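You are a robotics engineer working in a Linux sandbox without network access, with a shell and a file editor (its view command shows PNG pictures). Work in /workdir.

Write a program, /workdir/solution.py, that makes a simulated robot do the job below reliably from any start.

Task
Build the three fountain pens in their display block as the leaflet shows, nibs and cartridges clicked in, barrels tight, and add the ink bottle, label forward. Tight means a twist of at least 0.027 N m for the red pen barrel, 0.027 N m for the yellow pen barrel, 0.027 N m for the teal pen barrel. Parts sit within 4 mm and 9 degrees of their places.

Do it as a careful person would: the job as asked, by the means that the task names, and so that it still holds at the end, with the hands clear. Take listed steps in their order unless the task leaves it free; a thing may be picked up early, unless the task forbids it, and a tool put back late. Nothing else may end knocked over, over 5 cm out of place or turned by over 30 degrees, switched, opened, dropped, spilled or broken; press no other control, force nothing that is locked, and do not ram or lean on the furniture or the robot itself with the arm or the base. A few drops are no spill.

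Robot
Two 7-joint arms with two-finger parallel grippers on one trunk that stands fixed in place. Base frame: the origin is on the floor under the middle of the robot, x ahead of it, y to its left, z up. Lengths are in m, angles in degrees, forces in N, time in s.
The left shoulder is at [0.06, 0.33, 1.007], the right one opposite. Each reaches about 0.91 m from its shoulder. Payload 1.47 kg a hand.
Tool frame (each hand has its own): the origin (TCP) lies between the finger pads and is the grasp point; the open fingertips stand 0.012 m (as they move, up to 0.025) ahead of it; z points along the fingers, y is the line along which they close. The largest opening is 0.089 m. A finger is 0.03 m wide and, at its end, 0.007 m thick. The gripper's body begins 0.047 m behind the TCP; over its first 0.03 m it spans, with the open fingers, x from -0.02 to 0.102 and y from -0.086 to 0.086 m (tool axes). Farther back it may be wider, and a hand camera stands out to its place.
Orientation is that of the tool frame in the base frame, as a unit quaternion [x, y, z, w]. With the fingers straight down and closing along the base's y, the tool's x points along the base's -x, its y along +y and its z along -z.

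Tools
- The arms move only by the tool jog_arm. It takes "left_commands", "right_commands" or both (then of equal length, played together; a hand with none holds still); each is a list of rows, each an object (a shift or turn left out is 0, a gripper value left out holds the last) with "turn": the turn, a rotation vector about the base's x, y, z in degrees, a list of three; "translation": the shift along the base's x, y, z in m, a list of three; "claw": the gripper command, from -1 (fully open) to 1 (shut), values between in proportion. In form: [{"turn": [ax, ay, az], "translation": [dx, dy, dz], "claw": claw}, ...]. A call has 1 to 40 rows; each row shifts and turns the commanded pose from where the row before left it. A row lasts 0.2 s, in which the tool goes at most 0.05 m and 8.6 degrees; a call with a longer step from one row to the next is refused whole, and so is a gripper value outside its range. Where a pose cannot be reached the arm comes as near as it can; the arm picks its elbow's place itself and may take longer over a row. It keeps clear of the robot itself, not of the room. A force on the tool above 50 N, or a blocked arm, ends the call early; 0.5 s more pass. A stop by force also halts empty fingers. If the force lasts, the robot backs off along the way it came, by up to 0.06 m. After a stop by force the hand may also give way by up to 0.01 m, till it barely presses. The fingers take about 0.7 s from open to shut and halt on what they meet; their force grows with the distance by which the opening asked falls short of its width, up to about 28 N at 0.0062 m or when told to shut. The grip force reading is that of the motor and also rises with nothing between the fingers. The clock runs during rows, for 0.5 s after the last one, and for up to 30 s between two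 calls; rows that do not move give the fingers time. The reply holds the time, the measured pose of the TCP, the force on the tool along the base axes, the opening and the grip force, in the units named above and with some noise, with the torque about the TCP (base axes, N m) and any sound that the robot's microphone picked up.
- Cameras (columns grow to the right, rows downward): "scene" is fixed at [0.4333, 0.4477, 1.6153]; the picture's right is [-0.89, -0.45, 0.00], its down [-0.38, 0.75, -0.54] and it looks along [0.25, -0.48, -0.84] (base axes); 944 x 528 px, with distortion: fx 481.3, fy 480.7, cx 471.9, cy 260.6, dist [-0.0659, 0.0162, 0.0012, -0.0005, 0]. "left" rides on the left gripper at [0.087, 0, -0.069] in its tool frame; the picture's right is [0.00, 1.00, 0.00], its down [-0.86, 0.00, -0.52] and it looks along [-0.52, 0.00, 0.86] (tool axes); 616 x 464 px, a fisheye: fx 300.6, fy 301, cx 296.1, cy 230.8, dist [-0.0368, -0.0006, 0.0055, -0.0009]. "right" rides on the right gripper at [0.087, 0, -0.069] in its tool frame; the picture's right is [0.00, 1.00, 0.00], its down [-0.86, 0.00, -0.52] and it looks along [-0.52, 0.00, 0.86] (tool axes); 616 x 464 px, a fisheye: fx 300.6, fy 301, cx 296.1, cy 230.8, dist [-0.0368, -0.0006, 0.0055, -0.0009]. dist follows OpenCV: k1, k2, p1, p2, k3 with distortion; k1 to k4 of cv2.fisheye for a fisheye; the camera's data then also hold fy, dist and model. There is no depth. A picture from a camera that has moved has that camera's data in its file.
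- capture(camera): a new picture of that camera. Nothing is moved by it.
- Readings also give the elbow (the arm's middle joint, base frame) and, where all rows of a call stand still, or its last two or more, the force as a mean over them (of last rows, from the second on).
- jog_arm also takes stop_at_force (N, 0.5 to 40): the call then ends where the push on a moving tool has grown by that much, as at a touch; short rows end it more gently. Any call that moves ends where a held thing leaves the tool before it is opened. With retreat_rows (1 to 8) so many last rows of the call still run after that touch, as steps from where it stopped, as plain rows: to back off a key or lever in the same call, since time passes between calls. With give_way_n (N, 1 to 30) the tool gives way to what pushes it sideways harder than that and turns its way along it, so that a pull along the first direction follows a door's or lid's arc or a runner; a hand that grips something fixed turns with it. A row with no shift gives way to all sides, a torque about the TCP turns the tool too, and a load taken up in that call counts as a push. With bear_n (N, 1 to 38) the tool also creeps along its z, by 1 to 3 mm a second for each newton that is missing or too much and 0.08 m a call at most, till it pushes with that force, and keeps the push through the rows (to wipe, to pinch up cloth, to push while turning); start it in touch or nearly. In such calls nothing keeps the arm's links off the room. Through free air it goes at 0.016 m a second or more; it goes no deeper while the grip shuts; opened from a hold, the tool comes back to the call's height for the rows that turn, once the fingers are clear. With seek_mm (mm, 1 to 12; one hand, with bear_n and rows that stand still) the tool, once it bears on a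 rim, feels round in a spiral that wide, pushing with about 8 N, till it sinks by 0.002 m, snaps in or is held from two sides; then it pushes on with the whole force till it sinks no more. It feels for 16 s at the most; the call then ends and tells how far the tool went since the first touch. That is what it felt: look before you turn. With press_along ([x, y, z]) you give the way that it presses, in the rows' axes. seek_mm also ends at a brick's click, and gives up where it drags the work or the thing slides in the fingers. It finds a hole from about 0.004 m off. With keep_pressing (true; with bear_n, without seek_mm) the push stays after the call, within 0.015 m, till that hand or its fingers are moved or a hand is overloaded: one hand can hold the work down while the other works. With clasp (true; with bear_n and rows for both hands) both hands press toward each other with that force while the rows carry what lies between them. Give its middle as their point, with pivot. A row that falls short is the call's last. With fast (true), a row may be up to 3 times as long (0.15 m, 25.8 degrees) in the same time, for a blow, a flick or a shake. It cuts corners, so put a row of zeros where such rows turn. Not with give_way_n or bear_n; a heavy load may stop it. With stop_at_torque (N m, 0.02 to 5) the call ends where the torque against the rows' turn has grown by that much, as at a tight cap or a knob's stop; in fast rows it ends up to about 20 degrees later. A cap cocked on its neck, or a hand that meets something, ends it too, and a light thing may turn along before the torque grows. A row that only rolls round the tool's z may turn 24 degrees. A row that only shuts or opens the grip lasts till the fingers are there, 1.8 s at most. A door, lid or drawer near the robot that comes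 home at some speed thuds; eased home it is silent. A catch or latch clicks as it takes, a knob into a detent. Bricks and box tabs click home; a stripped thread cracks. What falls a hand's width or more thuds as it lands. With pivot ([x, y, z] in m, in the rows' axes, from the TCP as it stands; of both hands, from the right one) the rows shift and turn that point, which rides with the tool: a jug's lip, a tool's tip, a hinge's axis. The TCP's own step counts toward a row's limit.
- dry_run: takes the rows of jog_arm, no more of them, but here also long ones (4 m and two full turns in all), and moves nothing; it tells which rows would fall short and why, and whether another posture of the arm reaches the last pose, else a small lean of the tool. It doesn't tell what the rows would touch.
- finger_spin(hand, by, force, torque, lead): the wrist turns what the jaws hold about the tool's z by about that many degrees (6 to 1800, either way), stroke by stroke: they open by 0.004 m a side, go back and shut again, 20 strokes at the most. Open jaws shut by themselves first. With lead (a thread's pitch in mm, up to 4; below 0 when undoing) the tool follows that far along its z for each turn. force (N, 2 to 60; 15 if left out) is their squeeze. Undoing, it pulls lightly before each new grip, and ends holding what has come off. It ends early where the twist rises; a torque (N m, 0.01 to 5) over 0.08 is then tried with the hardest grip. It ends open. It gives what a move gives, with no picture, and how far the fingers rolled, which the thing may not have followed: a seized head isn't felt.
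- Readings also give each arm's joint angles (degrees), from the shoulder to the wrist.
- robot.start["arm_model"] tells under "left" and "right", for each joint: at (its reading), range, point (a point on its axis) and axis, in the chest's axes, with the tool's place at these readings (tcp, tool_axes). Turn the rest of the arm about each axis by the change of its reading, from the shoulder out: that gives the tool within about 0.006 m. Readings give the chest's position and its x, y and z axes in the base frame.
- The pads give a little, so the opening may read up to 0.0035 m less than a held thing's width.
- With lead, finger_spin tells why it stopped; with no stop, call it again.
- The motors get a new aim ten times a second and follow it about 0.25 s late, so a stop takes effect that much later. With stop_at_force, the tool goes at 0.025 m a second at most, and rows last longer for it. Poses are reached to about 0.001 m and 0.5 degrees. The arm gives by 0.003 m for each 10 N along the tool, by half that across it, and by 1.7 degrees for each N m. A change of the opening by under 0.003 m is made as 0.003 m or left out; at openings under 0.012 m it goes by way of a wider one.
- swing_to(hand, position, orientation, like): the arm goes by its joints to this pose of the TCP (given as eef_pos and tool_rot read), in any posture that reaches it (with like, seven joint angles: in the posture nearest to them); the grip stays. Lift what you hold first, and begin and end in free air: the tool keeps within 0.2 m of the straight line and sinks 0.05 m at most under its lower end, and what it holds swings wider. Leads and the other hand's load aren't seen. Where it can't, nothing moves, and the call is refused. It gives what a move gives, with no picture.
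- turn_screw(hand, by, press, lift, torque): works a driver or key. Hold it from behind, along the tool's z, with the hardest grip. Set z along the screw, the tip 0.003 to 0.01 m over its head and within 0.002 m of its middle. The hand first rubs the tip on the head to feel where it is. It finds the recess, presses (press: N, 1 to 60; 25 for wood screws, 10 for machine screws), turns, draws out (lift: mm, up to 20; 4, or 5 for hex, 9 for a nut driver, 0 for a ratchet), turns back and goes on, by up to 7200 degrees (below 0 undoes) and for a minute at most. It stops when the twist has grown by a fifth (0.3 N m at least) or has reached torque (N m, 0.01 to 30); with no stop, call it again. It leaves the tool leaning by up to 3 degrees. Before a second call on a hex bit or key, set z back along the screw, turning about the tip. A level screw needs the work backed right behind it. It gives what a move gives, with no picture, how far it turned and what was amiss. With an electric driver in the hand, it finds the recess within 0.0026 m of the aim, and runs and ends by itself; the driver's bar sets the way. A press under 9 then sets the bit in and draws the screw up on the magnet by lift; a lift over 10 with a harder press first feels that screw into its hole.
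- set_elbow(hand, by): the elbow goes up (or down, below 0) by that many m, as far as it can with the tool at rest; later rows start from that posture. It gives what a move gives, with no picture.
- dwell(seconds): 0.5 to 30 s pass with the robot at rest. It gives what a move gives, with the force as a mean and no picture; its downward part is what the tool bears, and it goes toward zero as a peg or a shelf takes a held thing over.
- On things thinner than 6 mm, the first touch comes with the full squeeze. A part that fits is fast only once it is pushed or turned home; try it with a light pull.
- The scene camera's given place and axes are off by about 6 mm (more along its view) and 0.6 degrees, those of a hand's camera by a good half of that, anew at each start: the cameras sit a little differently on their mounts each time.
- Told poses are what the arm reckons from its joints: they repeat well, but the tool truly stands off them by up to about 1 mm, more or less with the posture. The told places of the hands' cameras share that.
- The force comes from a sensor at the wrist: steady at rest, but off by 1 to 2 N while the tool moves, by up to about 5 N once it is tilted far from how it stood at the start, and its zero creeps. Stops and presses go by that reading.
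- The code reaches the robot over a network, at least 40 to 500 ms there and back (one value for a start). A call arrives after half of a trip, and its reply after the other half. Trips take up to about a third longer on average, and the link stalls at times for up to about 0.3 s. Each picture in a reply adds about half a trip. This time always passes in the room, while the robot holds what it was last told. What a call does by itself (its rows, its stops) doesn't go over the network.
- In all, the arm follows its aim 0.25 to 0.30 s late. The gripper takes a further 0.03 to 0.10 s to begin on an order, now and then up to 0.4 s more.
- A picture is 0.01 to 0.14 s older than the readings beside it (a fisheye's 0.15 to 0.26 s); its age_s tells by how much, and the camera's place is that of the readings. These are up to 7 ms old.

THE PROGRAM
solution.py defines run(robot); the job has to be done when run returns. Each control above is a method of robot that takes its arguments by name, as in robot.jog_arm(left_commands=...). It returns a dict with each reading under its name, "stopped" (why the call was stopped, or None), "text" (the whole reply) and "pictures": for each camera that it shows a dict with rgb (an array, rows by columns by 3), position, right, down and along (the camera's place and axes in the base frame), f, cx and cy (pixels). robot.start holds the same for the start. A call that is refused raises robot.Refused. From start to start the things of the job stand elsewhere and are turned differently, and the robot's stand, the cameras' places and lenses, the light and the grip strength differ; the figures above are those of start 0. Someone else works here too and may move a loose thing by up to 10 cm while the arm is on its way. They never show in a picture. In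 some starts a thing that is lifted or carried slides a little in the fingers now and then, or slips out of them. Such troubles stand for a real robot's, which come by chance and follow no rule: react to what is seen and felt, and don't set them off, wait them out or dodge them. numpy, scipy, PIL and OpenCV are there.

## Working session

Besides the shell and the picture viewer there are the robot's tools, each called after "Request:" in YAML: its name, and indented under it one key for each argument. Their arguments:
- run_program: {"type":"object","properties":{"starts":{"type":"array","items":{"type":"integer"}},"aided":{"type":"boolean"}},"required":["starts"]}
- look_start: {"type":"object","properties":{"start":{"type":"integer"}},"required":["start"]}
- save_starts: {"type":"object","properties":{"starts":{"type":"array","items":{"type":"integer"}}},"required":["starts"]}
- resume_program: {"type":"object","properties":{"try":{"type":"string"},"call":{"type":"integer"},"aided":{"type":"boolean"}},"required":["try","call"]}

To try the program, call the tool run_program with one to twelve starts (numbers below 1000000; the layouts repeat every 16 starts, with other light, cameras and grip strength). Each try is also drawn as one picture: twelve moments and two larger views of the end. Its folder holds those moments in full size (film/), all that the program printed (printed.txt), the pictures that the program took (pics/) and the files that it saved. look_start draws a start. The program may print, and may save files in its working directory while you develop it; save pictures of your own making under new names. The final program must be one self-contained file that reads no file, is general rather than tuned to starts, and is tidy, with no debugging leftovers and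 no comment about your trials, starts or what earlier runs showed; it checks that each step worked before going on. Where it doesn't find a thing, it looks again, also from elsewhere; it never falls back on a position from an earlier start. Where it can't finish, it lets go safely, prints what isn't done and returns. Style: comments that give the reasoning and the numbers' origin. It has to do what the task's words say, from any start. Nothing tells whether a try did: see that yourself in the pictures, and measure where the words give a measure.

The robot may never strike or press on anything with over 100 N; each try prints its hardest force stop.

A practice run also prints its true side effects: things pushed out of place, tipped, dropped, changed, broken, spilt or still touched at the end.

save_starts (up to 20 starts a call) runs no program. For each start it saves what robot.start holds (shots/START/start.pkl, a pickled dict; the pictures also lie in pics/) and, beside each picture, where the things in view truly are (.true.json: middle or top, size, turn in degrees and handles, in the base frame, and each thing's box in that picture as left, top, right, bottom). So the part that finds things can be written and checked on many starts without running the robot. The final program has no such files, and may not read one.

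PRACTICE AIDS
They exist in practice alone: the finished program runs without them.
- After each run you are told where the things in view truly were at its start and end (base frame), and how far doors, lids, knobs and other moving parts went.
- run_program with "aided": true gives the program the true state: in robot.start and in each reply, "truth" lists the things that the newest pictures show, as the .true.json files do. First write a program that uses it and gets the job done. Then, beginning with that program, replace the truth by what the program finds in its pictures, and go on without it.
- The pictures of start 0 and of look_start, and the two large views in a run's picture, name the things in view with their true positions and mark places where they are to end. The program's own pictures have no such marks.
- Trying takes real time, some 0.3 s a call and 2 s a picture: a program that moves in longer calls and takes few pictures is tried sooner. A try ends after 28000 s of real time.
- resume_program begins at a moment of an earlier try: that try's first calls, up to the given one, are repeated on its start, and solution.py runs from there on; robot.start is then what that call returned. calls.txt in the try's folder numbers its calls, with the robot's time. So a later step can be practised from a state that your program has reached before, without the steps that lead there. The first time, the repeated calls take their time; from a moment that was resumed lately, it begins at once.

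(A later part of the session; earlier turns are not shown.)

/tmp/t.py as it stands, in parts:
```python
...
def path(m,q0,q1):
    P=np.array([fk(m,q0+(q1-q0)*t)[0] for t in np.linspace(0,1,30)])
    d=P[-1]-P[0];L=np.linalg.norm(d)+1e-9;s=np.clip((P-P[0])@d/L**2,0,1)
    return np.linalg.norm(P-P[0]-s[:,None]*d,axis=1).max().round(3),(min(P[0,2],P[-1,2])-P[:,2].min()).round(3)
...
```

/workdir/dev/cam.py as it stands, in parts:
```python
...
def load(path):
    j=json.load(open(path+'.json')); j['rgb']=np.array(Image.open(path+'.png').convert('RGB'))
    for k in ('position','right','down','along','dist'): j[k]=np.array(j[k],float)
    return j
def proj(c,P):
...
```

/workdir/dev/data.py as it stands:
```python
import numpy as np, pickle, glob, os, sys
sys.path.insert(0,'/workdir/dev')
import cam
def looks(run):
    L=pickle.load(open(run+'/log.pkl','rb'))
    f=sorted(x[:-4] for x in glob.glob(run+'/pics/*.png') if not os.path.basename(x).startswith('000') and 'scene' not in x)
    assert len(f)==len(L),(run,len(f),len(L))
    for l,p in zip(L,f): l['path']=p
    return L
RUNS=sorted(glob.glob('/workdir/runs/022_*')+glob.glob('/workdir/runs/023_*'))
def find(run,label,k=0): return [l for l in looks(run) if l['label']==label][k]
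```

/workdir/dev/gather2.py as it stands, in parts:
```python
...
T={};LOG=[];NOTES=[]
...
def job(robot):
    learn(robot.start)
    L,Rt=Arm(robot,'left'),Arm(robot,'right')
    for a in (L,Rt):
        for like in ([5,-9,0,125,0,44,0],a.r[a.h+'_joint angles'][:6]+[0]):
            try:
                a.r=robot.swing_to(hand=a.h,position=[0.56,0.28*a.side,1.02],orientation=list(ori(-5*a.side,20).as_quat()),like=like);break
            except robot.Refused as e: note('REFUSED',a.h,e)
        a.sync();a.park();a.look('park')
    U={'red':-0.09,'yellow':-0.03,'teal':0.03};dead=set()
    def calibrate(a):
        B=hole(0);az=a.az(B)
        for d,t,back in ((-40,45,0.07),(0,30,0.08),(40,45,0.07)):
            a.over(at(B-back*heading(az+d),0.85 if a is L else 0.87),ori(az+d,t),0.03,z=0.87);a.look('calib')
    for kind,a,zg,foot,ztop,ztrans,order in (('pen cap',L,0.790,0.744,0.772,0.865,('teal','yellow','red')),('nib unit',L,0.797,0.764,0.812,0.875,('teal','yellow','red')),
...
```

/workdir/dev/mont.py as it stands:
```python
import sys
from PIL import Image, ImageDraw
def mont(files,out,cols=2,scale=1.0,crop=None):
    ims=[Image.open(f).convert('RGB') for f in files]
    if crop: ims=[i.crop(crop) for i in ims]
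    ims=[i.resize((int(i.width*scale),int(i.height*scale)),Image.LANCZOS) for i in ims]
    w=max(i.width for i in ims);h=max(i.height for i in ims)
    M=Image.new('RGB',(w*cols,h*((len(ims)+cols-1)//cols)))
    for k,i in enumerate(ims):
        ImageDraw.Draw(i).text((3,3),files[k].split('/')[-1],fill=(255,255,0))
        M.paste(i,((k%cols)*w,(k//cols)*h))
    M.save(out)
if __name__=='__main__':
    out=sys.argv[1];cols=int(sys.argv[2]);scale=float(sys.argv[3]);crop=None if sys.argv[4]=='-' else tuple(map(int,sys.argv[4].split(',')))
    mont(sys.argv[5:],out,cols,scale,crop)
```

View /workdir/pics/m1.png

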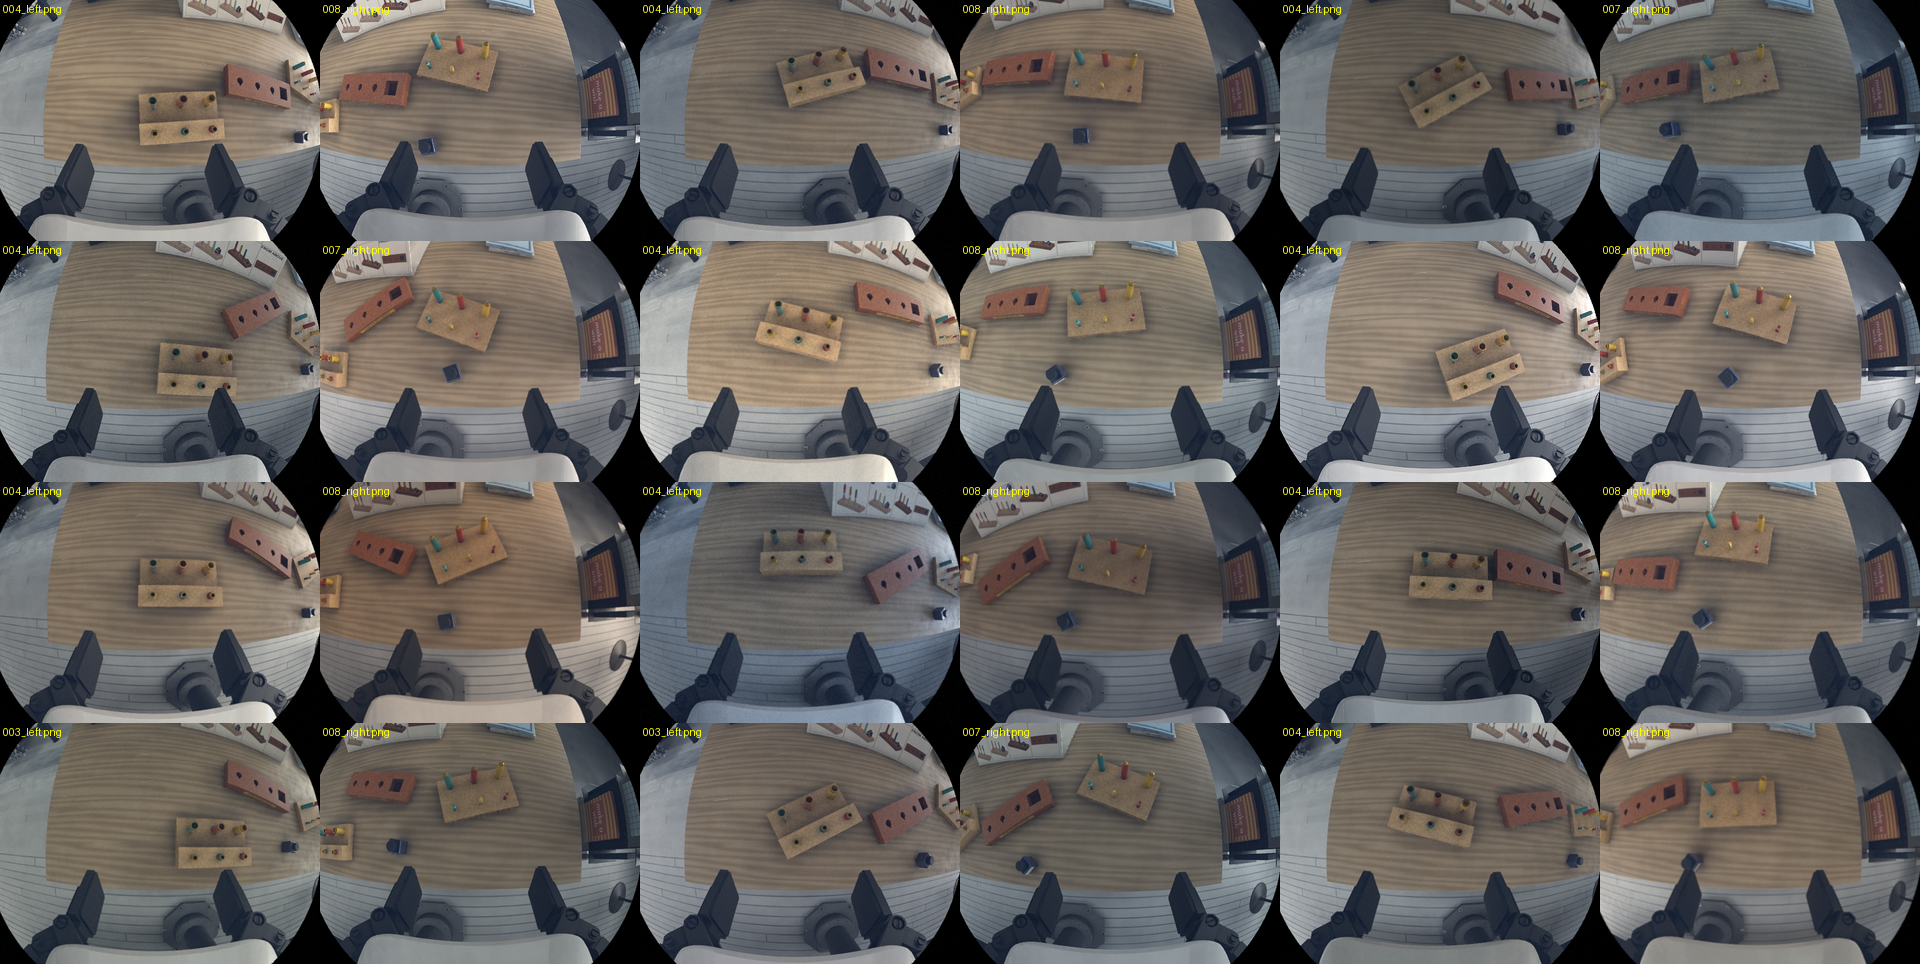

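```bash
cd /workdir; cat > dev/stats.py <<'E'
import sys;sys.path.insert(0,'dev')
from data import *
import cv2
np.set_printoptions(precision=2,suppress=True,linewidth=170)
def hd(a): a=np.radians(a);return np.array([np.cos(a),np.sin(a),0])
def loc(t,u,v,z): return np.array([*t['centre'][:2],z])+u*hd(t['yaw'])+v*hd(t['yaw']+90)
def col(c,P):
    m=cam.proj(c,np.array(P)).round().astype(int);im=cv2.blur(c['rgb'].astype(np.float32),(3,3))
    return np.median(im[m[:,1].clip(0,463),m[:,0].clip(0,615)],0)
def F(a,b): d=np.log(a/b);return np.array([d.mean(),d[0]-d[1],d[1]-d[2]])
for r in RUNS:
    L=looks(r);T=L[-1]['truth'];T0=L[1]['truth']
    out=[]
    for k in (0,1):
        c=cam.load(L[k]['path']);B=T['pen display block'];K=T['rackL' if k==0 else 'rackR']
        tab=col(c,[loc(B,u,v,0.74) for u in (-.1,-.05,0,.05,.1) for v in(-.07,.07)])
        out.append(F(col(c,[loc(B,u,v,0.772) for u in (-.1,-.05,0,.05) for v in(-.03,.03)]),tab))
        tab=col(c,[loc(K,u,v,0.74) for u in (-.08,-.04,0,.04,.08) for v in(-.075,.07)])
        out.append(F(col(c,[loc(K,u,v,0.76 if k or v>0 else 0.79) for u in (-.08,-.03,.03,.08) for v in(-.045,.045)]),tab))
    b=T0['square ink bottle'];out.append(F(col(c,[loc(b,u,v,0.783) for u in (-.01,.01) for v in(-.01,.01)]),tab))
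    print(r[-7:],*out,tab)
E
python dev/stats.py; python - <<'E'
import sys;sys.path.insert(0,'/workdir/dev')
from data import *
L=looks(RUNS[5]);T=L[-1]['truth']
for n in ('rackL','rackR','pen display block','square ink bottle'): print(T[n])
E
```

```text
start14 [ 0.1   0.15 -0.03] [0.26 0.08 0.14] [-0.02  0.3   0.04] [ 0.2  -0.01  0.11] [-0.59 -0.38 -0.47] [117.94  94.56  79.17]
_start2 [-0.09  0.2  -0.  ] [0.3  0.07 0.13] [-0.12  0.27  0.03] [0.19 0.11 0.12] [-0.57 -0.27 -0.42] [104.28  99.39  89.11]
_start3 [-0.06  0.18 -0.02] [0.2  0.06 0.13] [-0.07  0.12  0.02] [0.19 0.09 0.11] [-0.54 -0.22 -0.4 ] [133.33 118.72 100.94]
_start6 [ 0.01  0.18 -0.04] [0.24 0.07 0.13] [-0.1   0.29  0.04] [0.12 0.05 0.07] [-0.37 -0.26 -0.36] [82.78 69.22 61.94]
start10 [ 0.03  0.17 -0.02] [0.34 0.06 0.14] [-0.09  0.27  0.03] [0.1  0.07 0.08] [-0.5  -0.25 -0.38] [123.28 109.17  95.11]
start11 [ 0.03  0.18 -0.02] [0.06 0.04 0.07] [-0.12  0.3   0.02] [0.13 0.07 0.09] [-0.58 -0.33 -0.41] [101.56  90.61  81.56]
start13 [-0.05  0.23 -0.01] [0.17 0.05 0.1 ] [-0.1   0.32  0.05] [0.04 0.04 0.08] [-0.47 -0.28 -0.35] [95.89 90.61 85.  ]
start15 [-0.05  0.2  -0.  ] [0.27 0.08 0.13] [-0.11  0.23  0.03] [0.19 0.07 0.11] [-0.56 -0.3  -0.41] [111.83  97.67  87.44]
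start16 [-0.07  0.22  0.  ] [0.25 0.07 0.09] [-0.14  0.27  0.05] [0.06 0.06 0.06] [-0.66 -0.27 -0.43] [123.39 113.17  97.06]
start21 [-0.03  0.13  0.  ] [0.27 0.09 0.14] [-0.07  0.29  0.04] [0.23 0.09 0.13] [-0.54 -0.28 -0.43] [109.06 100.56  93.89]
start22 [-0.04  0.12 -0.06] [0.21 0.09 0.12] [-0.07  0.29  0.03] [0.17 0.06 0.15] [-0.62 -0.35 -0.47] [108.33  87.72  74.28]
start28 [-0.08  0.19 -0.04] [0.3  0.06 0.13] [-0.17  0.28  0.  ] [0.12 0.09 0.11] [-0.58 -0.28 -0.35] [79.67 74.   70.94]
_start4 [-0.    0.23  0.  ] [0.3  0.03 0.14] [-0.07  0.3   0.05] [0.15 0.15 0.06] [-0.67 -0.22 -0.45] [106.   105.78  91.33]
_start7 [ 0.01  0.15 -0.04] [0.31 0.06 0.14] [-0.07  0.29  0.03] [0.16 0.07 0.09] [-0.63 -0.35 -0.48] [90.72 83.94 74.28]
_start8 [-0.07  0.22 -0.02] [0.19 0.05 0.11] [-0.14  0.25 -0.01] [0.23 0.09 0.13] [-0.56 -0.28 -0.33] [79.83 76.94 74.28]
_start9 [-0.09  0.26 -0.01] [0.25 0.05 0.12] [-0.12  0.25  0.01] [0.19 0.07 0.15] [-0.56 -0.28 -0.37] [101.    89.11  81.11]
{'name': 'pen parts rack', 'centre': [0.714, 0.239, 0.765], 'size': [0.18, 0.11, 0.05], 'yaw': -74.0, 'tilt': 0, 'foot_top_z': [0.74, 0.79]}
{'name': 'pen parts rack', 'centre': [0.711, -0.278, 0.75], 'size': [0.18, 0.11, 0.02], 'yaw': -97.0, 'tilt': 0, 'foot_top_z': [0.74, 0.76]}
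{'name': 'pen display block', 'centre': [0.749, -0.017, 0.756], 'size': [0.25, 0.08, 0.032], 'yaw': -93.0, 'tilt': 0, 'foot_top_z': [0.74, 0.772]}
{'name': 'square ink bottle', 'centre': [0.745, -0.102, 0.78], 'size': [0.035, 0.035, 0.061], 'yaw': -93.0, 'tilt': 0, 'foot_top_z': [0.75, 0.811]}
```

```bash
cd /workdir; python - <<'E'
import sys;sys.path.insert(0,'dev')
from data import *
from mont import mont
r=RUNS[5]
fs=[find(r,x)['path']+'.png' for x in ('pick red pen cap','pick red ink cartridge','place red ink cartridge','place yellow pen barrel','screw yellow pen barrel','pick square ink bottle')]
mont(fs,'pics/m1.png',3,1)
E
```

```text
(no output)
```

View /workdir/pics/m1.png

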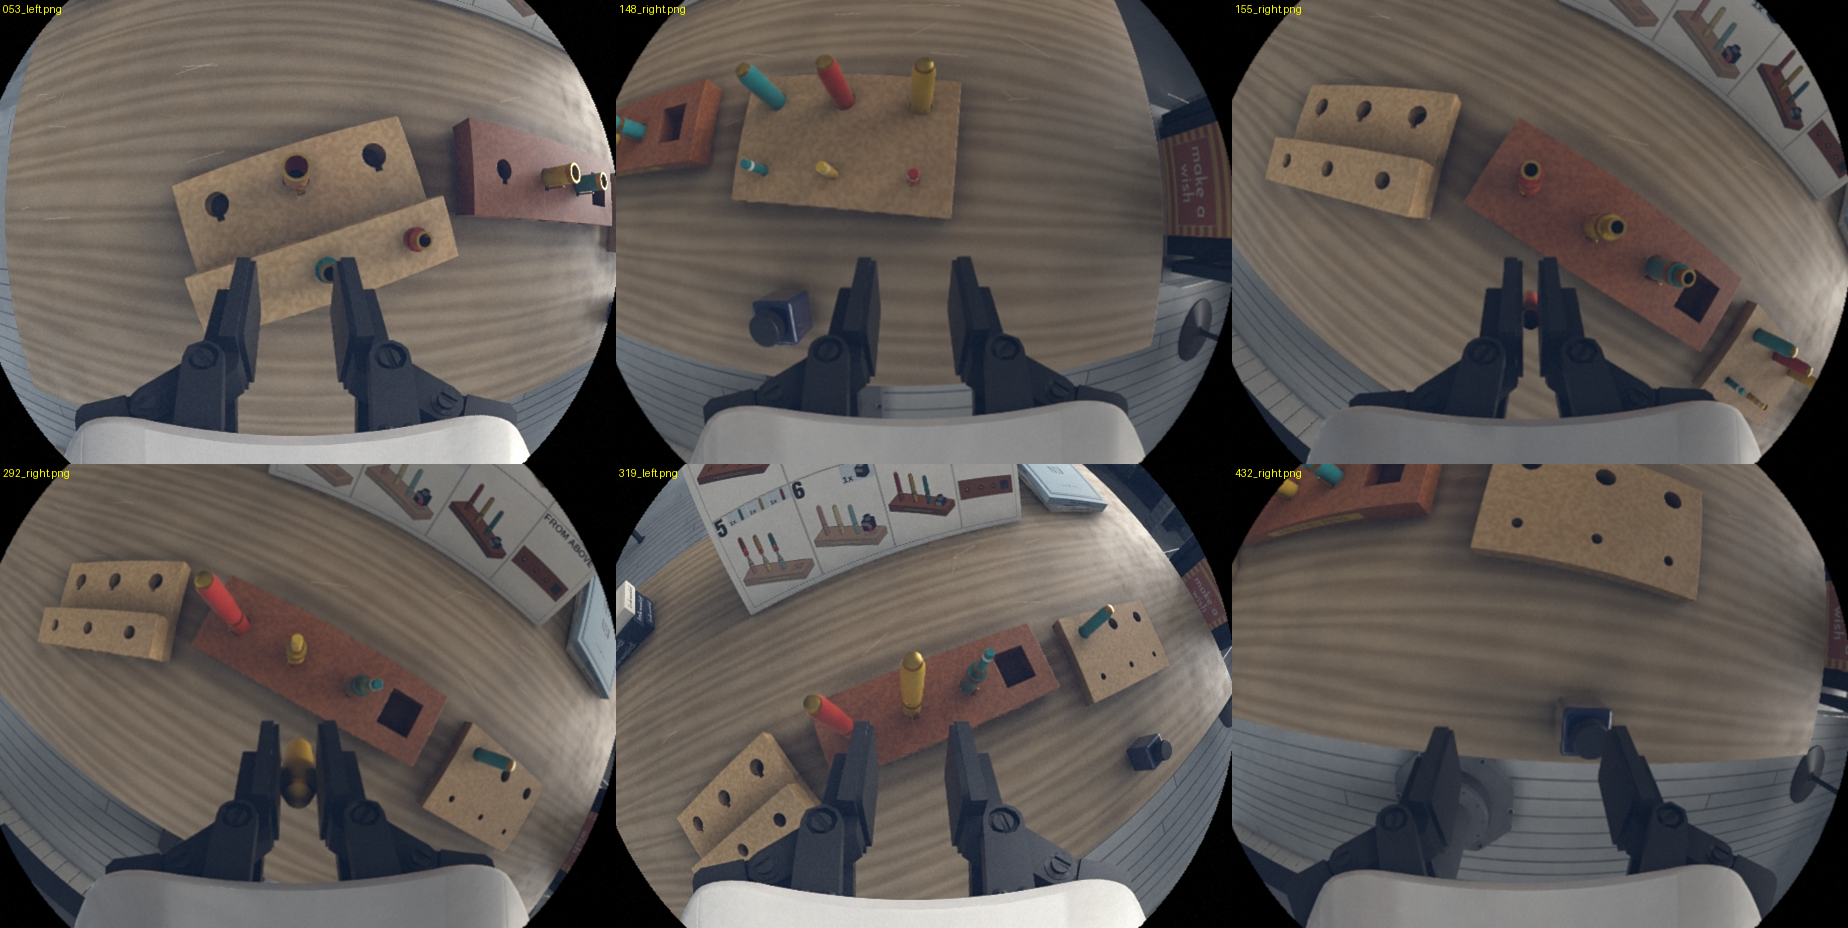

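```bash
cd /workdir; cat > src/a_head.py <<'E'
import cv2
import numpy as np
from scipy.optimize import least_squares
from scipy.spatial.transform import Rotation

UP = np.array([0.0, 0.0, 1.0])
TABLE = 0.74


def heading(azimuth):
    """The level unit vector at this azimuth (degrees from the base's x)."""
    angle = np.radians(azimuth)
    return np.stack([np.cos(angle), np.sin(angle), 0 * angle], -1)


def at(point, z):
    return np.array([point[0], point[1], z])


def placed(pose, points):
    """Points given as (to the right, to the back, height) on a thing at pose (x, y, facing),
    in the base frame. Facing is the azimuth along which one looks at the thing's front."""
    axes = np.array([heading(pose[2] - 90), heading(pose[2]), UP])
    return np.asarray(points, float) @ axes + at(pose, 0)
E
cat > src/b_vision.py <<'E'


# ---------------------------------------------------------------- seeing

# Weights on the logarithms of red, green and blue. Only differences between neighbouring
# spots are ever used, so exposure and colour cast cancel.
LIGHTER = np.array([1, 1, 1]) / 3
REDDER = np.array([1, -1, 0])
YELLOWER = np.array([0, 1, -1])


class View:
    """A hand camera's picture, with the gripper and the fisheye's black rim blanked out."""

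    def __init__(self, picture, gap, mount):
        self.lens, self.mount = picture, mount
        self.told_axes = np.array([picture[k] for k in ("right", "down", "along")])
        self.rgb = cv2.GaussianBlur(picture["rgb"].astype(np.float32), (0, 0), 0.7) + 2
        row, column = np.indices(self.rgb.shape[:2])
        x, y = (column - picture["cx"]) / picture["f"], (row - picture["cy"]) / picture["fy"]
        # The fingertips show from 0.06 rad below the axis on, their links spread from there.
        gripper = (y > 0.06) & (abs(x) < 0.1 + 3.6 * gap + 1.2 * (y - 0.06)) | (y > 0.53)
        self.clear = np.where((gripper | (np.hypot(x, y) > 1.0))[..., None], np.nan, self.rgb)

    def position(self, mount=None):
        mount = self.mount if mount is None else mount
        return self.lens["position"] + mount[:3] @ self.told_axes

    def pixels(self, points, mount=None):
        """Project base frame points; mount is the camera's shift and turn from its told place."""
        mount = self.mount if mount is None else mount
        axes = Rotation.from_rotvec(mount[3:]).as_matrix() @ self.told_axes
        ray = (np.asarray(points) - self.position(mount)) @ axes.T
        aside = np.hypot(ray[..., 0], ray[..., 1]) + 1e-12
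        angle = np.arctan2(aside, ray[..., 2])
        radius = angle * np.polyval([*self.lens["dist"][3::-1], 1], angle ** 2)
        return (ray[..., :2] * (radius / aside)[..., None] * [self.lens["f"], self.lens["fy"]]
                + [self.lens["cx"], self.lens["cy"]])

    def colours(self, pixels, unmasked=False):
        """The colours at these pixels; NaN where the picture shows nothing of use."""
        return cv2.remap(self.rgb if unmasked else self.clear, np.atleast_3d(pixels).astype(np.float32),
                         None, cv2.INTER_LINEAR, borderValue=(np.nan,) * 3)


def edge(start, end, contrast, spacing=0.004):
    """Samples of a straight edge that has its inside on the left: rows of (place, direction,
    contrast), the contrast scaled so that inside less outside is about 1."""
    start, end = np.array(start, float), np.array(end, float)
    length = np.linalg.norm(end - start)
    count = max(2, int(length / spacing))
    return [[start + (end - start) * (k + 0.5) / count, (end - start) / length, contrast] for k in range(count)]


def rectangle(left, right, front, back, heights, contrast, spacing=0.004):
    """The four edges (front, right, back, left) of a level rectangle, each at its own height."""
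    corners = [(left, front), (right, front), (right, back), (left, back)]
    return [sample for k, z in enumerate(np.broadcast_to(heights, 4))
            for sample in edge((*corners[k], z), (*corners[(k + 1) % 4], z), contrast, spacing)]


def circle(centre, radius, contrast, angles=range(0, 360, 30)):
    return [[centre + radius * heading(a), heading(a + 90), contrast] for a in angles]


def silhouette(eye, length, width, top):
    """The heights of a box's outline: a side that the eye sees ends at the table, not at the top."""
    seen = [eye[1] < -width / 2, eye[0] > length / 2, eye[1] > width / 2, eye[0] < -length / 2]
    return np.where(seen, TABLE, top)


class Block:
    name, size, middle, tint = "display block", (0.25, 0.08), 0.756, REDDER / 0.2
    sockets = {"red": -0.09, "yellow": -0.03, "teal": 0.03}
    pocket, top, floor = 0.085, 0.772, 0.750

    @classmethod
    def outline(cls, eye):
        samples = rectangle(-0.125, 0.125, -0.04, 0.04, silhouette(eye, *cls.size, cls.top), cls.tint)
        hole = -LIGHTER / 0.7
        return samples + rectangle(cls.pocket - 0.0185, cls.pocket + 0.0185, -0.0185, 0.0185, cls.top, hole)


class FlatRack:
    name, size, middle, tint = "rack of barrels and cartridges", (0.18, 0.11), 0.755, (LIGHTER + 2 * YELLOWER + REDDER) / 0.5

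    @classmethod
    def outline(cls, eye):
        return rectangle(-0.09, 0.09, -0.055, 0.055, 0.76, cls.tint)


class SteppedRack(FlatRack):
    name, middle = "rack of caps and nibs", 0.77
    step = -0.011

    @classmethod
    def outline(cls, eye):
        return (rectangle(-0.09, 0.09, -0.055, cls.step, 0.79, cls.tint)
                + edge((0.09, 0.01, 0.76), (0.09, 0.055, 0.76), cls.tint)
                + edge((0.09, 0.055, 0.76), (-0.09, 0.055, 0.76), cls.tint)
                + edge((-0.09, 0.055, 0.76), (-0.09, 0.01, 0.76), cls.tint))


class Bottle:
    name, size, middle, tint = "ink bottle", (0.035, 0.035), 0.77, -(LIGHTER + YELLOWER + REDDER) / 1.2

    @classmethod
    def outline(cls, eye):
        return rectangle(-0.0175, 0.0175, -0.0175, 0.0175, silhouette(eye, *cls.size, 0.783), cls.tint, 0.002)


def find_edges(view, thing, pose, reach):
    """For each sample of the outline, the best edge of the expected contrast within reach (m)
    across it: the sample's place on the thing, the edge's pixel, its normal and its weight."""
    axes = placed((0, 0, pose[2]), np.eye(3))
    eye = axes @ (view.position() - at(pose, 0))
    places, directions, contrasts = np.array(thing.outline(eye)).transpose(1, 0, 2)
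    pixels = view.pixels(placed(pose, places))
    along = view.pixels(placed(pose, places + 0.001 * directions)) - pixels
    inward = along[:, ::-1] * [1, -1] / np.linalg.norm(along, axis=1)[:, None]
    span = np.ceil(reach * view.lens["f"] / np.linalg.norm(eye - places.mean(0))) + 1
    offsets = np.arange(-span - 1, span + 1.1, 0.5)
    across = pixels[:, None] + offsets[:, None] * inward[:, None]
    # Three parallel profiles are averaged against grain and the wood's texture.
    sideways = inward[:, None, ::-1] * [1, -1]
    profile = np.mean([view.colours(across + k * sideways) for k in (-1.5, 0, 1.5)], 0)
    seen = np.isfinite(profile).all((1, 2))
    profile = profile[seen]
    rise = ((profile[:, 4:] - profile[:, :-4]) / profile.mean(1, keepdims=True) * contrasts[seen, None]).sum(2)
    best = rise[:, 1:-1].argmax(1) + 1
    before, peak, after = (rise[np.arange(len(rise)), best + k] for k in (-1, 0, 1))
    is_peak = (peak >= before) & (peak >= after)
    shift = offsets[best + 2] + 0.25 * (before - after) / np.minimum(before + after - 2 * peak, -1e-6) * is_peak
    weight = np.clip(peak / 0.4, 0, 1) * is_peak
    return places[seen], pixels[seen] + shift[:, None] * inward[seen], inward[seen], weight, len(places)


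def fit(views, thing, pose, reaches=(0.012, 0.006, 0.003, 0.0015), calibrate=False):
    """Draw the thing's outline onto the edges in the views. Returns its pose, the share of the
    outline that lies on an edge and the camera's mount, fitted too if calibrate is set."""
    unit = np.array([0.001, 0.001, 1] + [0.001] * 3 + [np.radians(0.1)] * 3)
    state = np.r_[pose, views[0].mount] / unit
    free = 9 if calibrate else 3

    def misses(values):
        full = np.r_[values, state[free:]] * unit
        return np.concatenate([((view.pixels(placed(full, places), full[3:]) - pixels) * normals).sum(1)
                               for view, (places, pixels, normals, *_) in zip(views, found)])

    for reach in reaches:
        found = [find_edges(view, thing, state[:3] * unit[:3], reach) for view in views]
        weights = np.concatenate([edges[3] for edges in found])
        if weights.sum() < 8:
            return pose, 0, views[0].mount
        # The mount is said to be off by some 3 mm and 0.3 degrees: 3 units, held loosely.
        state[:free] = least_squares(lambda values: np.r_[weights * misses(values), values[3:] / 6],
                                     state[:free], loss="cauchy", f_scale=300 * reach).x
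        if calibrate:
            for view in views:
                view.mount = state[3:] * unit[3:]
    support = ((abs(misses(state[:free])) < 1) & (weights > 0.4)).sum() / sum(edges[4] for edges in found)
    return state[:3] * unit[:3], support, state[3:] * unit[3:]


def search(view, thing, area, cell=0.004):
    """Look all over an area (x from, to, y from, to) for a patch of the thing's size and tint,
    and fit its outline to the likeliest ones. Returns the best pose and its support."""
    x, y = np.meshgrid(np.arange(*area[:2], cell), np.arange(*area[2:], cell), indexing="ij")
    tint = np.log(view.colours(view.pixels(np.stack([x, y, 0 * x + thing.middle], -1)))) @ thing.tint
    seen = np.isfinite(tint).astype(float)
    tint = np.nan_to_num(tint)

    def mean(mask):
        total, count = (cv2.filter2D(a, -1, mask / mask.sum(), borderType=cv2.BORDER_CONSTANT) for a in (tint, seen))
        return np.where(count > 0.25, total / np.maximum(count, 0.25), np.nan)

    offsets = np.stack(np.meshgrid(*[np.arange(-0.16, 0.161, cell)] * 2, indexing="ij"), -1)
    facings, scores = np.arange(-60, 61, 5), []
    for facing in facings:
        along = abs(offsets @ heading(facing - 90)[:2]) - thing.size[0] / 2
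        across = abs(offsets @ heading(facing)[:2]) - thing.size[1] / 2
        outside = np.maximum(along, across)
        scores.append(mean(outside < 0) - mean((outside > 0.004) & (outside < 0.02)))
    scores = np.nan_to_num(scores)
    best = (None, 0)
    for _ in range(4):
        k, i, j = np.unravel_index(scores.argmax(), scores.shape)
        pose, support, _ = fit([view], thing, np.array([x[i, j], y[i, j], facings[k]]))
        best = max(best, (pose, support), key=lambda result: result[1])
        scores[max(k - 2, 0):k + 3, np.hypot(x - x[i, j], y - y[i, j]) < 0.02] = 0
    return best
E
cat > dev/vt.py <<'E'
import sys;sys.path.insert(0,'/workdir/dev')
from data import *
exec(open('/workdir/src/a_head.py').read()+open('/workdir/src/b_vision.py').read())
np.set_printoptions(precision=2,suppress=True,linewidth=170)
def view(l,mount=None): return View(cam.load(l['path']),l['gap'],np.zeros(6) if mount is None else mount)
def tp(t): return np.array([*t['centre'][:2],t['yaw']+90])
def err(p,t): return (p-tp(t))*[1000,1000,1]
def draw(v,thing,pose,S=2):
    im=cv2.resize(v.lens['rgb'],None,fx=S,fy=S,interpolation=cv2.INTER_CUBIC)
    pl,px,n,w,_=find_edges(v,thing,pose,0.0015)
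    for a,b,k in zip(v.pixels(placed(pose,pl)),px,w):
        cv2.circle(im,tuple(((a+0.5)*S-0.5).round().astype(int)),1,(0,255,0) if k>0.4 else (0,0,255),-1)
        if k>0.4: im[int(round((b[1]+0.5)*S-0.5)),int(round((b[0]+0.5)*S-0.5))]=(255,0,255)
    return im
E
cat > dev/t1.py <<'E'
from vt import *
import time
for r in RUNS:
    L=looks(r);T=L[1]['truth'];T2=L[-1]['truth'];o=[];t0=time.time()
    for k,th,n,area in ((0,Block,'pen display block',(0.5,0.96,-0.3,0.3)),(1,Block,'pen display block',(0.5,0.96,-0.3,0.3)),(0,SteppedRack,'rackL',(0.48,0.92,-0.05,0.55)),(1,FlatRack,'rackR',(0.48,0.92,-0.55,0.05)),(1,Bottle,'square ink bottle',(0.49,0.8,-0.45,0.1))):
        p,s=search(view(L[k]),th,area);t=T.get(n,T2[n])
        o.append(f"{np.round(err(p,t)).astype(int) if p is not None else None} {s:.2f}")
    print(r[-7:],' | '.join(o),round(time.time()-t0,1))
E
cd dev; python t1.py
```

```text
start14 [1 5 0] 0.82 | [-1  3  0] 0.99 | [-115 -136    1] 0.09 | [1 0 1] 0.88 | [186  -4 -33] 0.50 1.1
_start2 [-3 -6  1] 0.98 | [1 2 0] 1.00 | [-7 -3  1] 0.71 | [1 2 0] 0.90 | [151 169 -21] 0.44 1.1
_start3 [ 1 -3  0] 0.99 | [4 4 0] 0.91 | [-2 -3  0] 0.72 | [0 0 0] 0.53 | [219  41  25] 0.32 1.0
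_start6 [1 4 0] 0.91 | [ 2 -2  0] 0.73 | [-61   8   0] 0.31 | [4 0 0] 0.70 | [161 131 -32] 0.50 1.1
start10 [5 3 1] 0.91 | [6 5 0] 0.84 | [2 3 1] 0.35 | [5 3 0] 0.88 | [139 103 -19] 0.50 1.1
start11 [ 6 -4  0] 0.92 | [3 3 0] 0.95 | [5 1 0] 0.60 | [3 1 0] 0.92 | [171 125  -7] 0.50 1.1
start13 [3 2 0] 0.77 | [4 3 0] 0.94 | [2 4 0] 0.69 | [-196  251  -12] 0.12 | [132  -5  -7] 0.50 1.1
start15 [-3  5  0] 0.90 | [-3  0  0] 0.66 | [ 307 -194   -7] 0.33 | [-2  3 -1] 0.68 | [201 160   4] 0.50 1.1
start16 [1 3 1] 0.87 | [5 0 0] 1.00 | [0 2 0] 0.50 | [ 3 -4  0] 0.70 | [191  85 -36] 0.50 1.1
start21 [7 0 0] 1.00 | [ 2  2 -1] 0.95 | [ 203 -149  -31] 0.35 | [0 0 0] 0.91 | [194 159 -53] 0.50 1.1
start22 [ 8 -9  1] 0.82 | [-3 -1  0] 0.58 | [ 111 -296  -21] 0.34 | [-2 -1  0] 0.51 | [155 129 -33] 0.50 1.1
start28 [-4  2  0] 0.82 | [-3  1  0] 0.99 | [-6  0  0] 0.79 | [-3  0  0] 0.92 | [155 108   3] 0.31 1.1
_start4 [-4  6  0] 0.74 | [ 4  3 -1] 0.94 | [-3 -3  0] 0.60 | [ 3 -2  0] 0.65 | [112 121 -42] 0.50 1.1
_start7 [ 3 -9 -1] 0.99 | [ 1 -2  0] 0.81 | [-65 -29   0] 0.31 | [-191  326  -21] 0.18 | [ 2 -1  0] 0.60 1.1
_start8 [  6 -15   0] 0.62 | [-3 -3  0] 0.93 | [-44 -49   0] 0.32 | [-212  360   47] 0.13 | [158  -8 -21] 0.28 1.2
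_start9 [-5  4  0] 0.59 | [ 5 -2  0] 0.88 | [-62  12   0] 0.32 | [ 4 -2  0] 0.88 | [197  92  50] 0.50 1.2
```

```bash
cd /workdir/dev; cat > t2.py <<'E'
from vt import *
from PIL import Image
rows=[]
for r,k in ((RUNS[0],0),(RUNS[6],1),(RUNS[9],0),(RUNS[14],1)):
    L=looks(r);v=view(L[k]);cell=0.002
    x,y=np.meshgrid(np.arange(0.95,0.48,-cell),np.arange(0.55,-0.15,-cell) if k==0 else np.arange(0.15,-0.55,-cell),indexing='ij')
    c=v.colours(v.pixels(np.stack([x,y,0*x+0.76],-1)));lg=np.log(c)
    ims=[np.nan_to_num(c)]
    for w,s in ((LIGHTER,200),(REDDER,600),(YELLOWER,700),(REDDER+YELLOWER+0.3*LIGHTER,300)):
        f=lg@w;f=np.nan_to_num(f-np.nanmedian(f));ims.append(np.repeat((128+s*f).clip(0,255)[...,None],3,2))
    rows.append(np.hstack(ims))
Image.fromarray(np.vstack(rows).astype(np.uint8)).save('../pics/m1.png')
E
python t2.py
```

```text
(no output)
```

View /workdir/pics/m1.png

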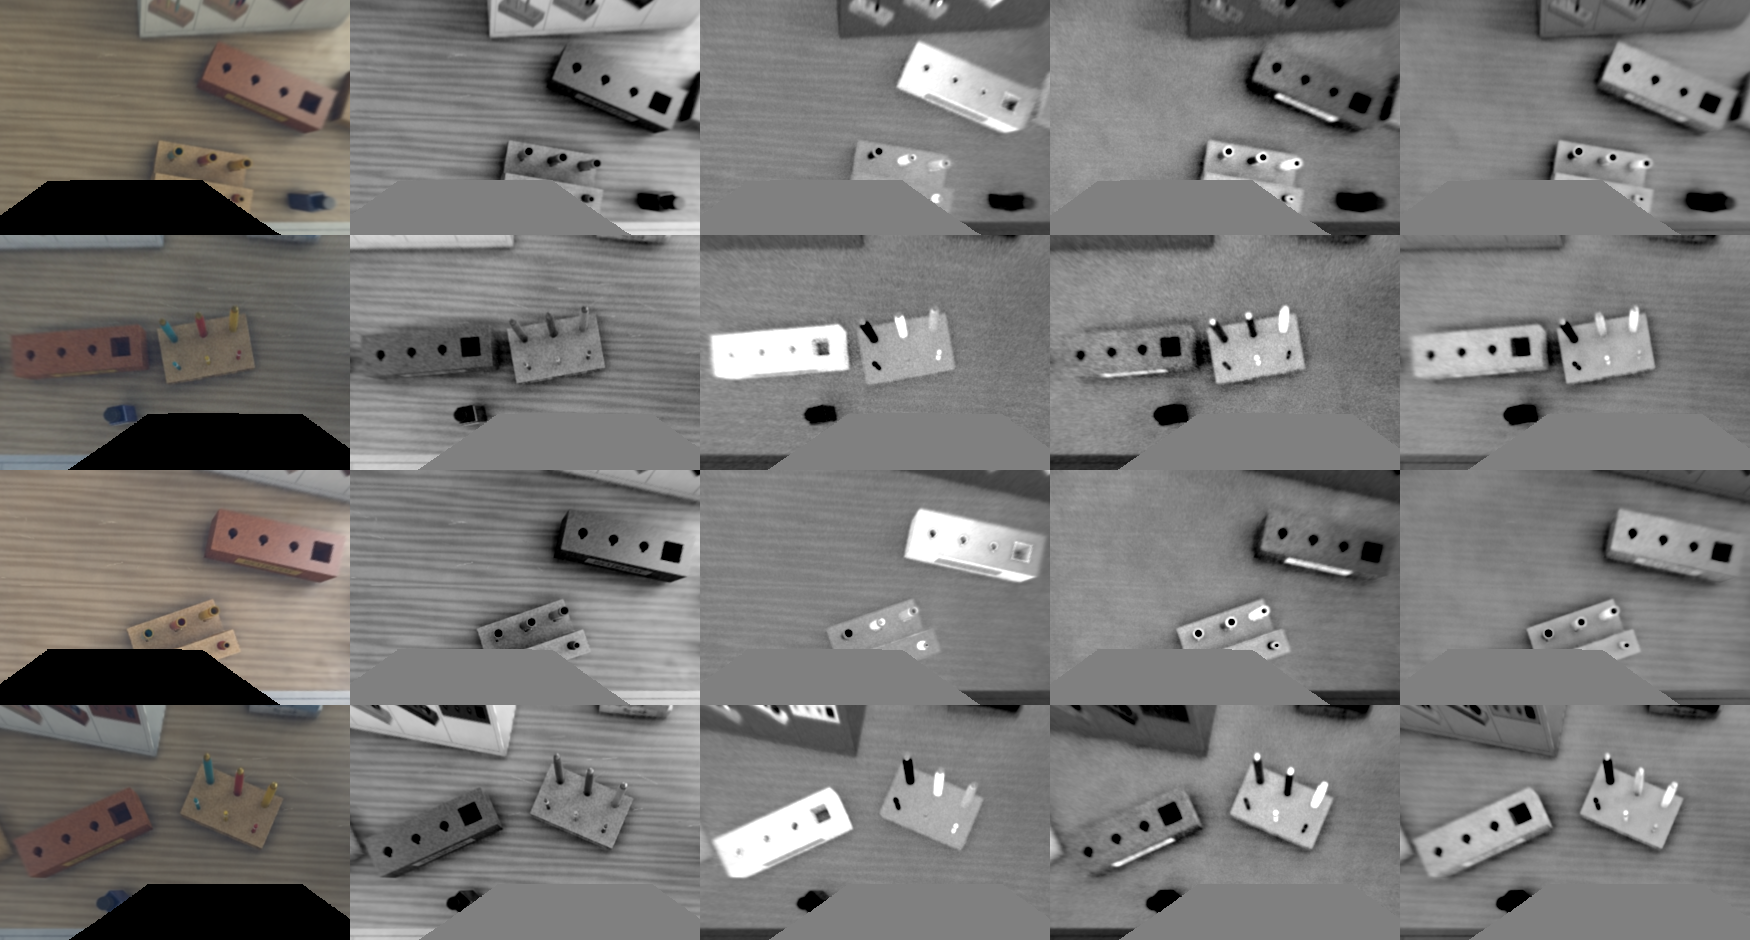

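```bash
cd /workdir; python - <<'E'
s=open('src/b_vision.py').read()
s=s.replace("""    name, size, middle, tint = "rack of barrels and cartridges", (0.18, 0.11), 0.755, (LIGHTER + 2 * YELLOWER + REDDER) / 0.5
""","""    name, size, middle, tint = "rack of barrels and cartridges", (0.18, 0.11), 0.76, YELLOWER / 0.12
    rim = (LIGHTER + 2 * YELLOWER + REDDER) / 0.5
""")
s=s.replace("0.76, cls.tint)","0.76, cls.rim)").replace("0.79, cls.tint)","0.79, cls.rim)").replace("0.76), cls.tint)","0.76), cls.rim)")
s=s.replace("0.77, -(LIGHTER + YELLOWER + REDDER) / 1.2","0.77, -(YELLOWER + REDDER) / 0.65")
s=s.replace("silhouette(eye, *cls.size, 0.783), cls.tint, 0.002)","silhouette(eye, *cls.size, 0.783), (cls.tint * 0.65 - LIGHTER) / 1.2, 0.002)")
s=s.replace("    tint = np.nan_to_num(tint)\n","    tint = np.nan_to_num(np.clip(tint - np.nanmedian(tint), 0, 1))\n")
open('src/b_vision.py','w').write(s)
E
cd dev; python t1.py
```

```text
start14 [1 5 0] 0.82 | [-1  3  0] 0.99 | [1 4 0] 0.46 | [1 0 1] 0.88 | [-1  5 -6] 0.44 1.0
_start2 [-3 -6  1] 0.98 | [1 2 0] 1.00 | [-7 -3  1] 0.71 | [1 2 0] 0.90 | None 0.00 1.0
_start3 [ 1 -3  0] 0.99 | [4 4 0] 0.91 | [-2 -3  0] 0.72 | [0 0 0] 0.54 | None 0.00 1.0
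_start6 [1 4 0] 0.92 | [ 2 -2  0] 0.74 | [-1  3  0] 0.88 | [4 0 0] 0.70 | [161 131 -32] 0.50 1.1
start10 [5 3 1] 0.91 | [6 5 0] 0.84 | [2 3 1] 0.35 | [5 3 0] 0.88 | [139 103 -19] 0.50 1.1
start11 [ 6 -4  0] 0.92 | [3 3 0] 0.95 | [5 1 0] 0.60 | [3 1 0] 0.92 | [171 125  -7] 0.50 1.1
start13 [3 2 0] 0.77 | [4 3 0] 0.94 | [2 4 0] 0.69 | [4 3 0] 0.85 | [3 5 0] 0.47 1.0
start15 [-3  5  0] 0.90 | [-3  0  0] 0.66 | [-1 -1 -1] 0.40 | [-2  3 -1] 0.69 | None 0.00 1.0
start16 [1 3 1] 0.87 | [5 0 0] 1.00 | [0 2 1] 0.53 | [ 3 -4  0] 0.71 | None 0.00 1.0
start21 [7 0 0] 1.00 | [ 2  2 -1] 0.95 | [ 4 -1 -1] 0.49 | [0 0 0] 0.91 | [ 221  -14 -115] 0.35 1.1
start22 [  6 -12   1] 0.81 | [-3 -1  0] 0.58 | [ 2 -5  0] 0.63 | [-2 -1  0] 0.51 | [155 129 -33] 0.50 1.1
start28 [-4  2  0] 0.83 | [-3  1  0] 0.99 | [-6  0  0] 0.79 | [-3  0  0] 0.91 | [154 106   1] 0.50 1.1
_start4 [-4  6  0] 0.74 | [ 4  3 -1] 0.94 | [-3 -3  0] 0.60 | [ 3 -2  0] 0.65 | [112 121 -42] 0.50 1.1
_start7 [ 3 -9 -1] 0.99 | [ 1 -2  0] 0.81 | [ 0 -5  0] 0.44 | [ 2 -1  0] 0.90 | [ 2 -1  0] 0.60 1.1
_start8 [  6 -15   0] 0.62 | [-3 -3  0] 0.93 | [ 1 -2  0] 0.54 | [-2 -2  0] 0.92 | [ -5   0 -98] 0.47 1.1
_start9 [-5  4  0] 0.59 | [ 5 -2  0] 0.88 | [-4  3  0] 0.63 | [ 4 -2  0] 0.88 | [197  92  50] 0.50 1.1
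```

```bash
cd /workdir/dev; cat > t3.py <<'E'
from vt import *
from PIL import Image
ims=[]
for r in RUNS[2:14]:
  for lab in ('pick square ink bottle','pick red ink cartridge','done square ink bottle'):
    l=find(r,lab);v=view(l);t=l['truth']['square ink bottle']
    c=v.pixels(np.array([t['centre']]))[0].astype(int)
    im=cv2.getRectSubPix(v.lens['rgb'],(100,100),(float(c[0]),float(c[1])))
    ims.append(cv2.resize((255*(im/255.)**0.7).astype(np.uint8),None,fx=2,fy=2,interpolation=cv2.INTER_CUBIC))
Image.fromarray(np.vstack([np.hstack(ims[i:i+9]) for i in range(0,36,9)])).save('../pics/m1.png')
E
python t3.py
```

```text
(no output)
```

View /workdir/pics/m1.png

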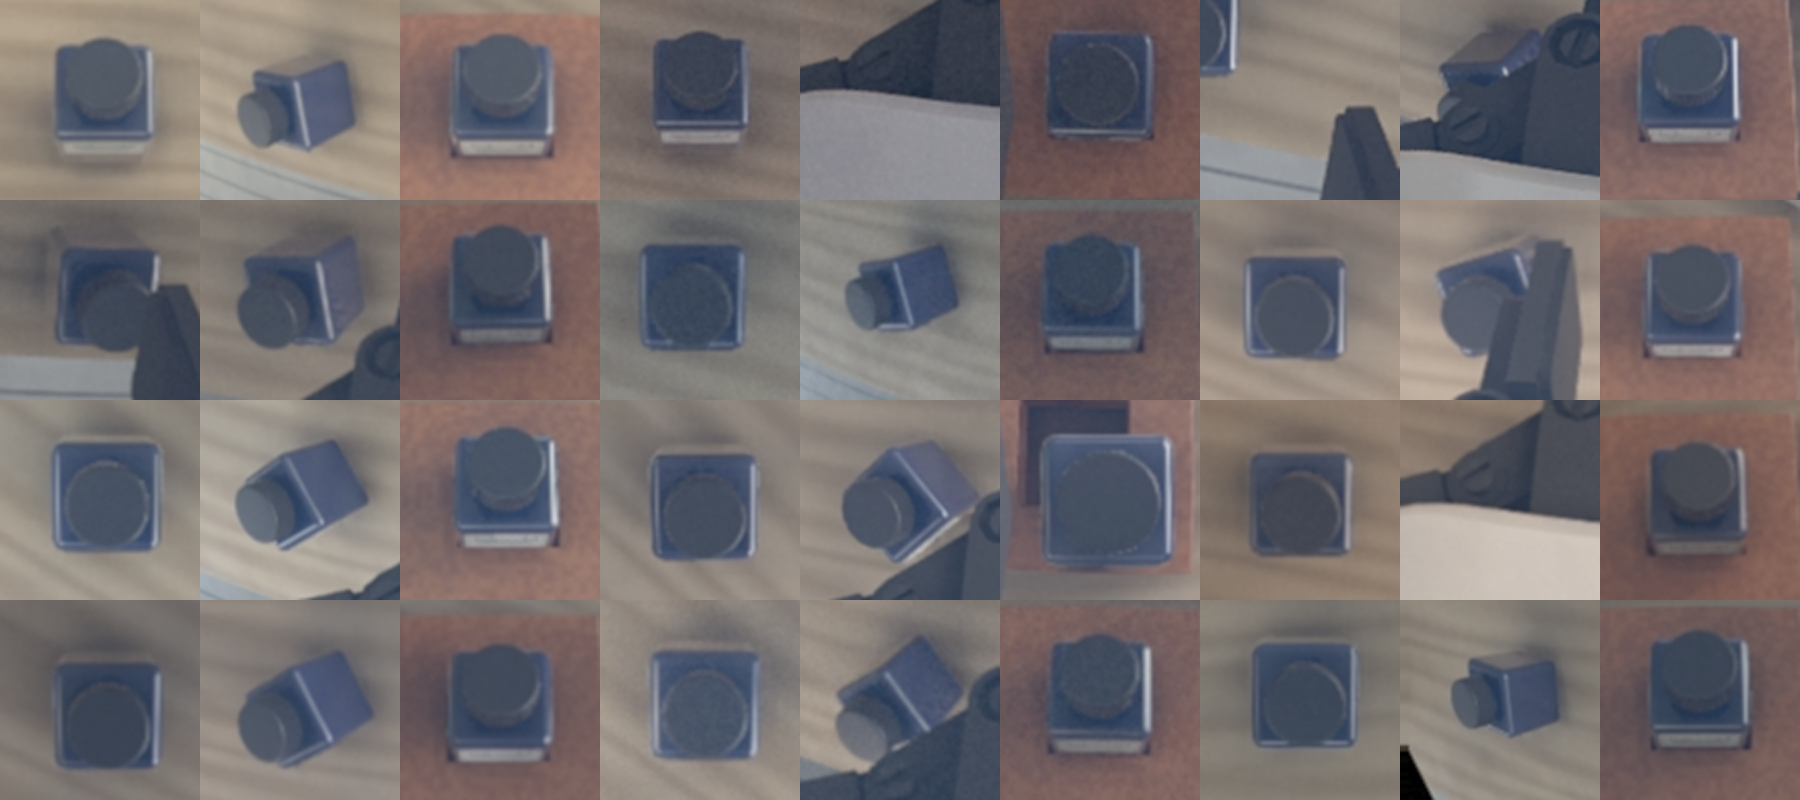

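```bash
cd /workdir/dev; cat > t3.py <<'E'
from vt import *
from PIL import Image
ims=[]
for r in (RUNS[5],RUNS[9],RUNS[10]):
  for lab in ('red pen cap','yellow nib unit','teal nib unit','yellow ink cartridge','teal ink cartridge','red pen barrel','yellow pen barrel','teal pen barrel','square ink bottle'):
    l=find(r,'place '+lab);v=view(l)
    c=v.pixels(np.array([l['p']]))[0]
    im=cv2.getRectSubPix(v.lens['rgb'],(70 if 'bottle' not in lab else 110,110),(float(c[0]),float(c[1])))
    ims.append(cv2.resize((255*(im/255.)**0.7).astype(np.uint8),None,fx=2.8,fy=2.8,interpolation=cv2.INTER_CUBIC))
Image.fromarray(np.vstack([np.hstack(ims[i:i+9]) for i in range(0,27,9)])).save('../pics/m1.png')
E
python t3.py
```

```text
(no output)
```

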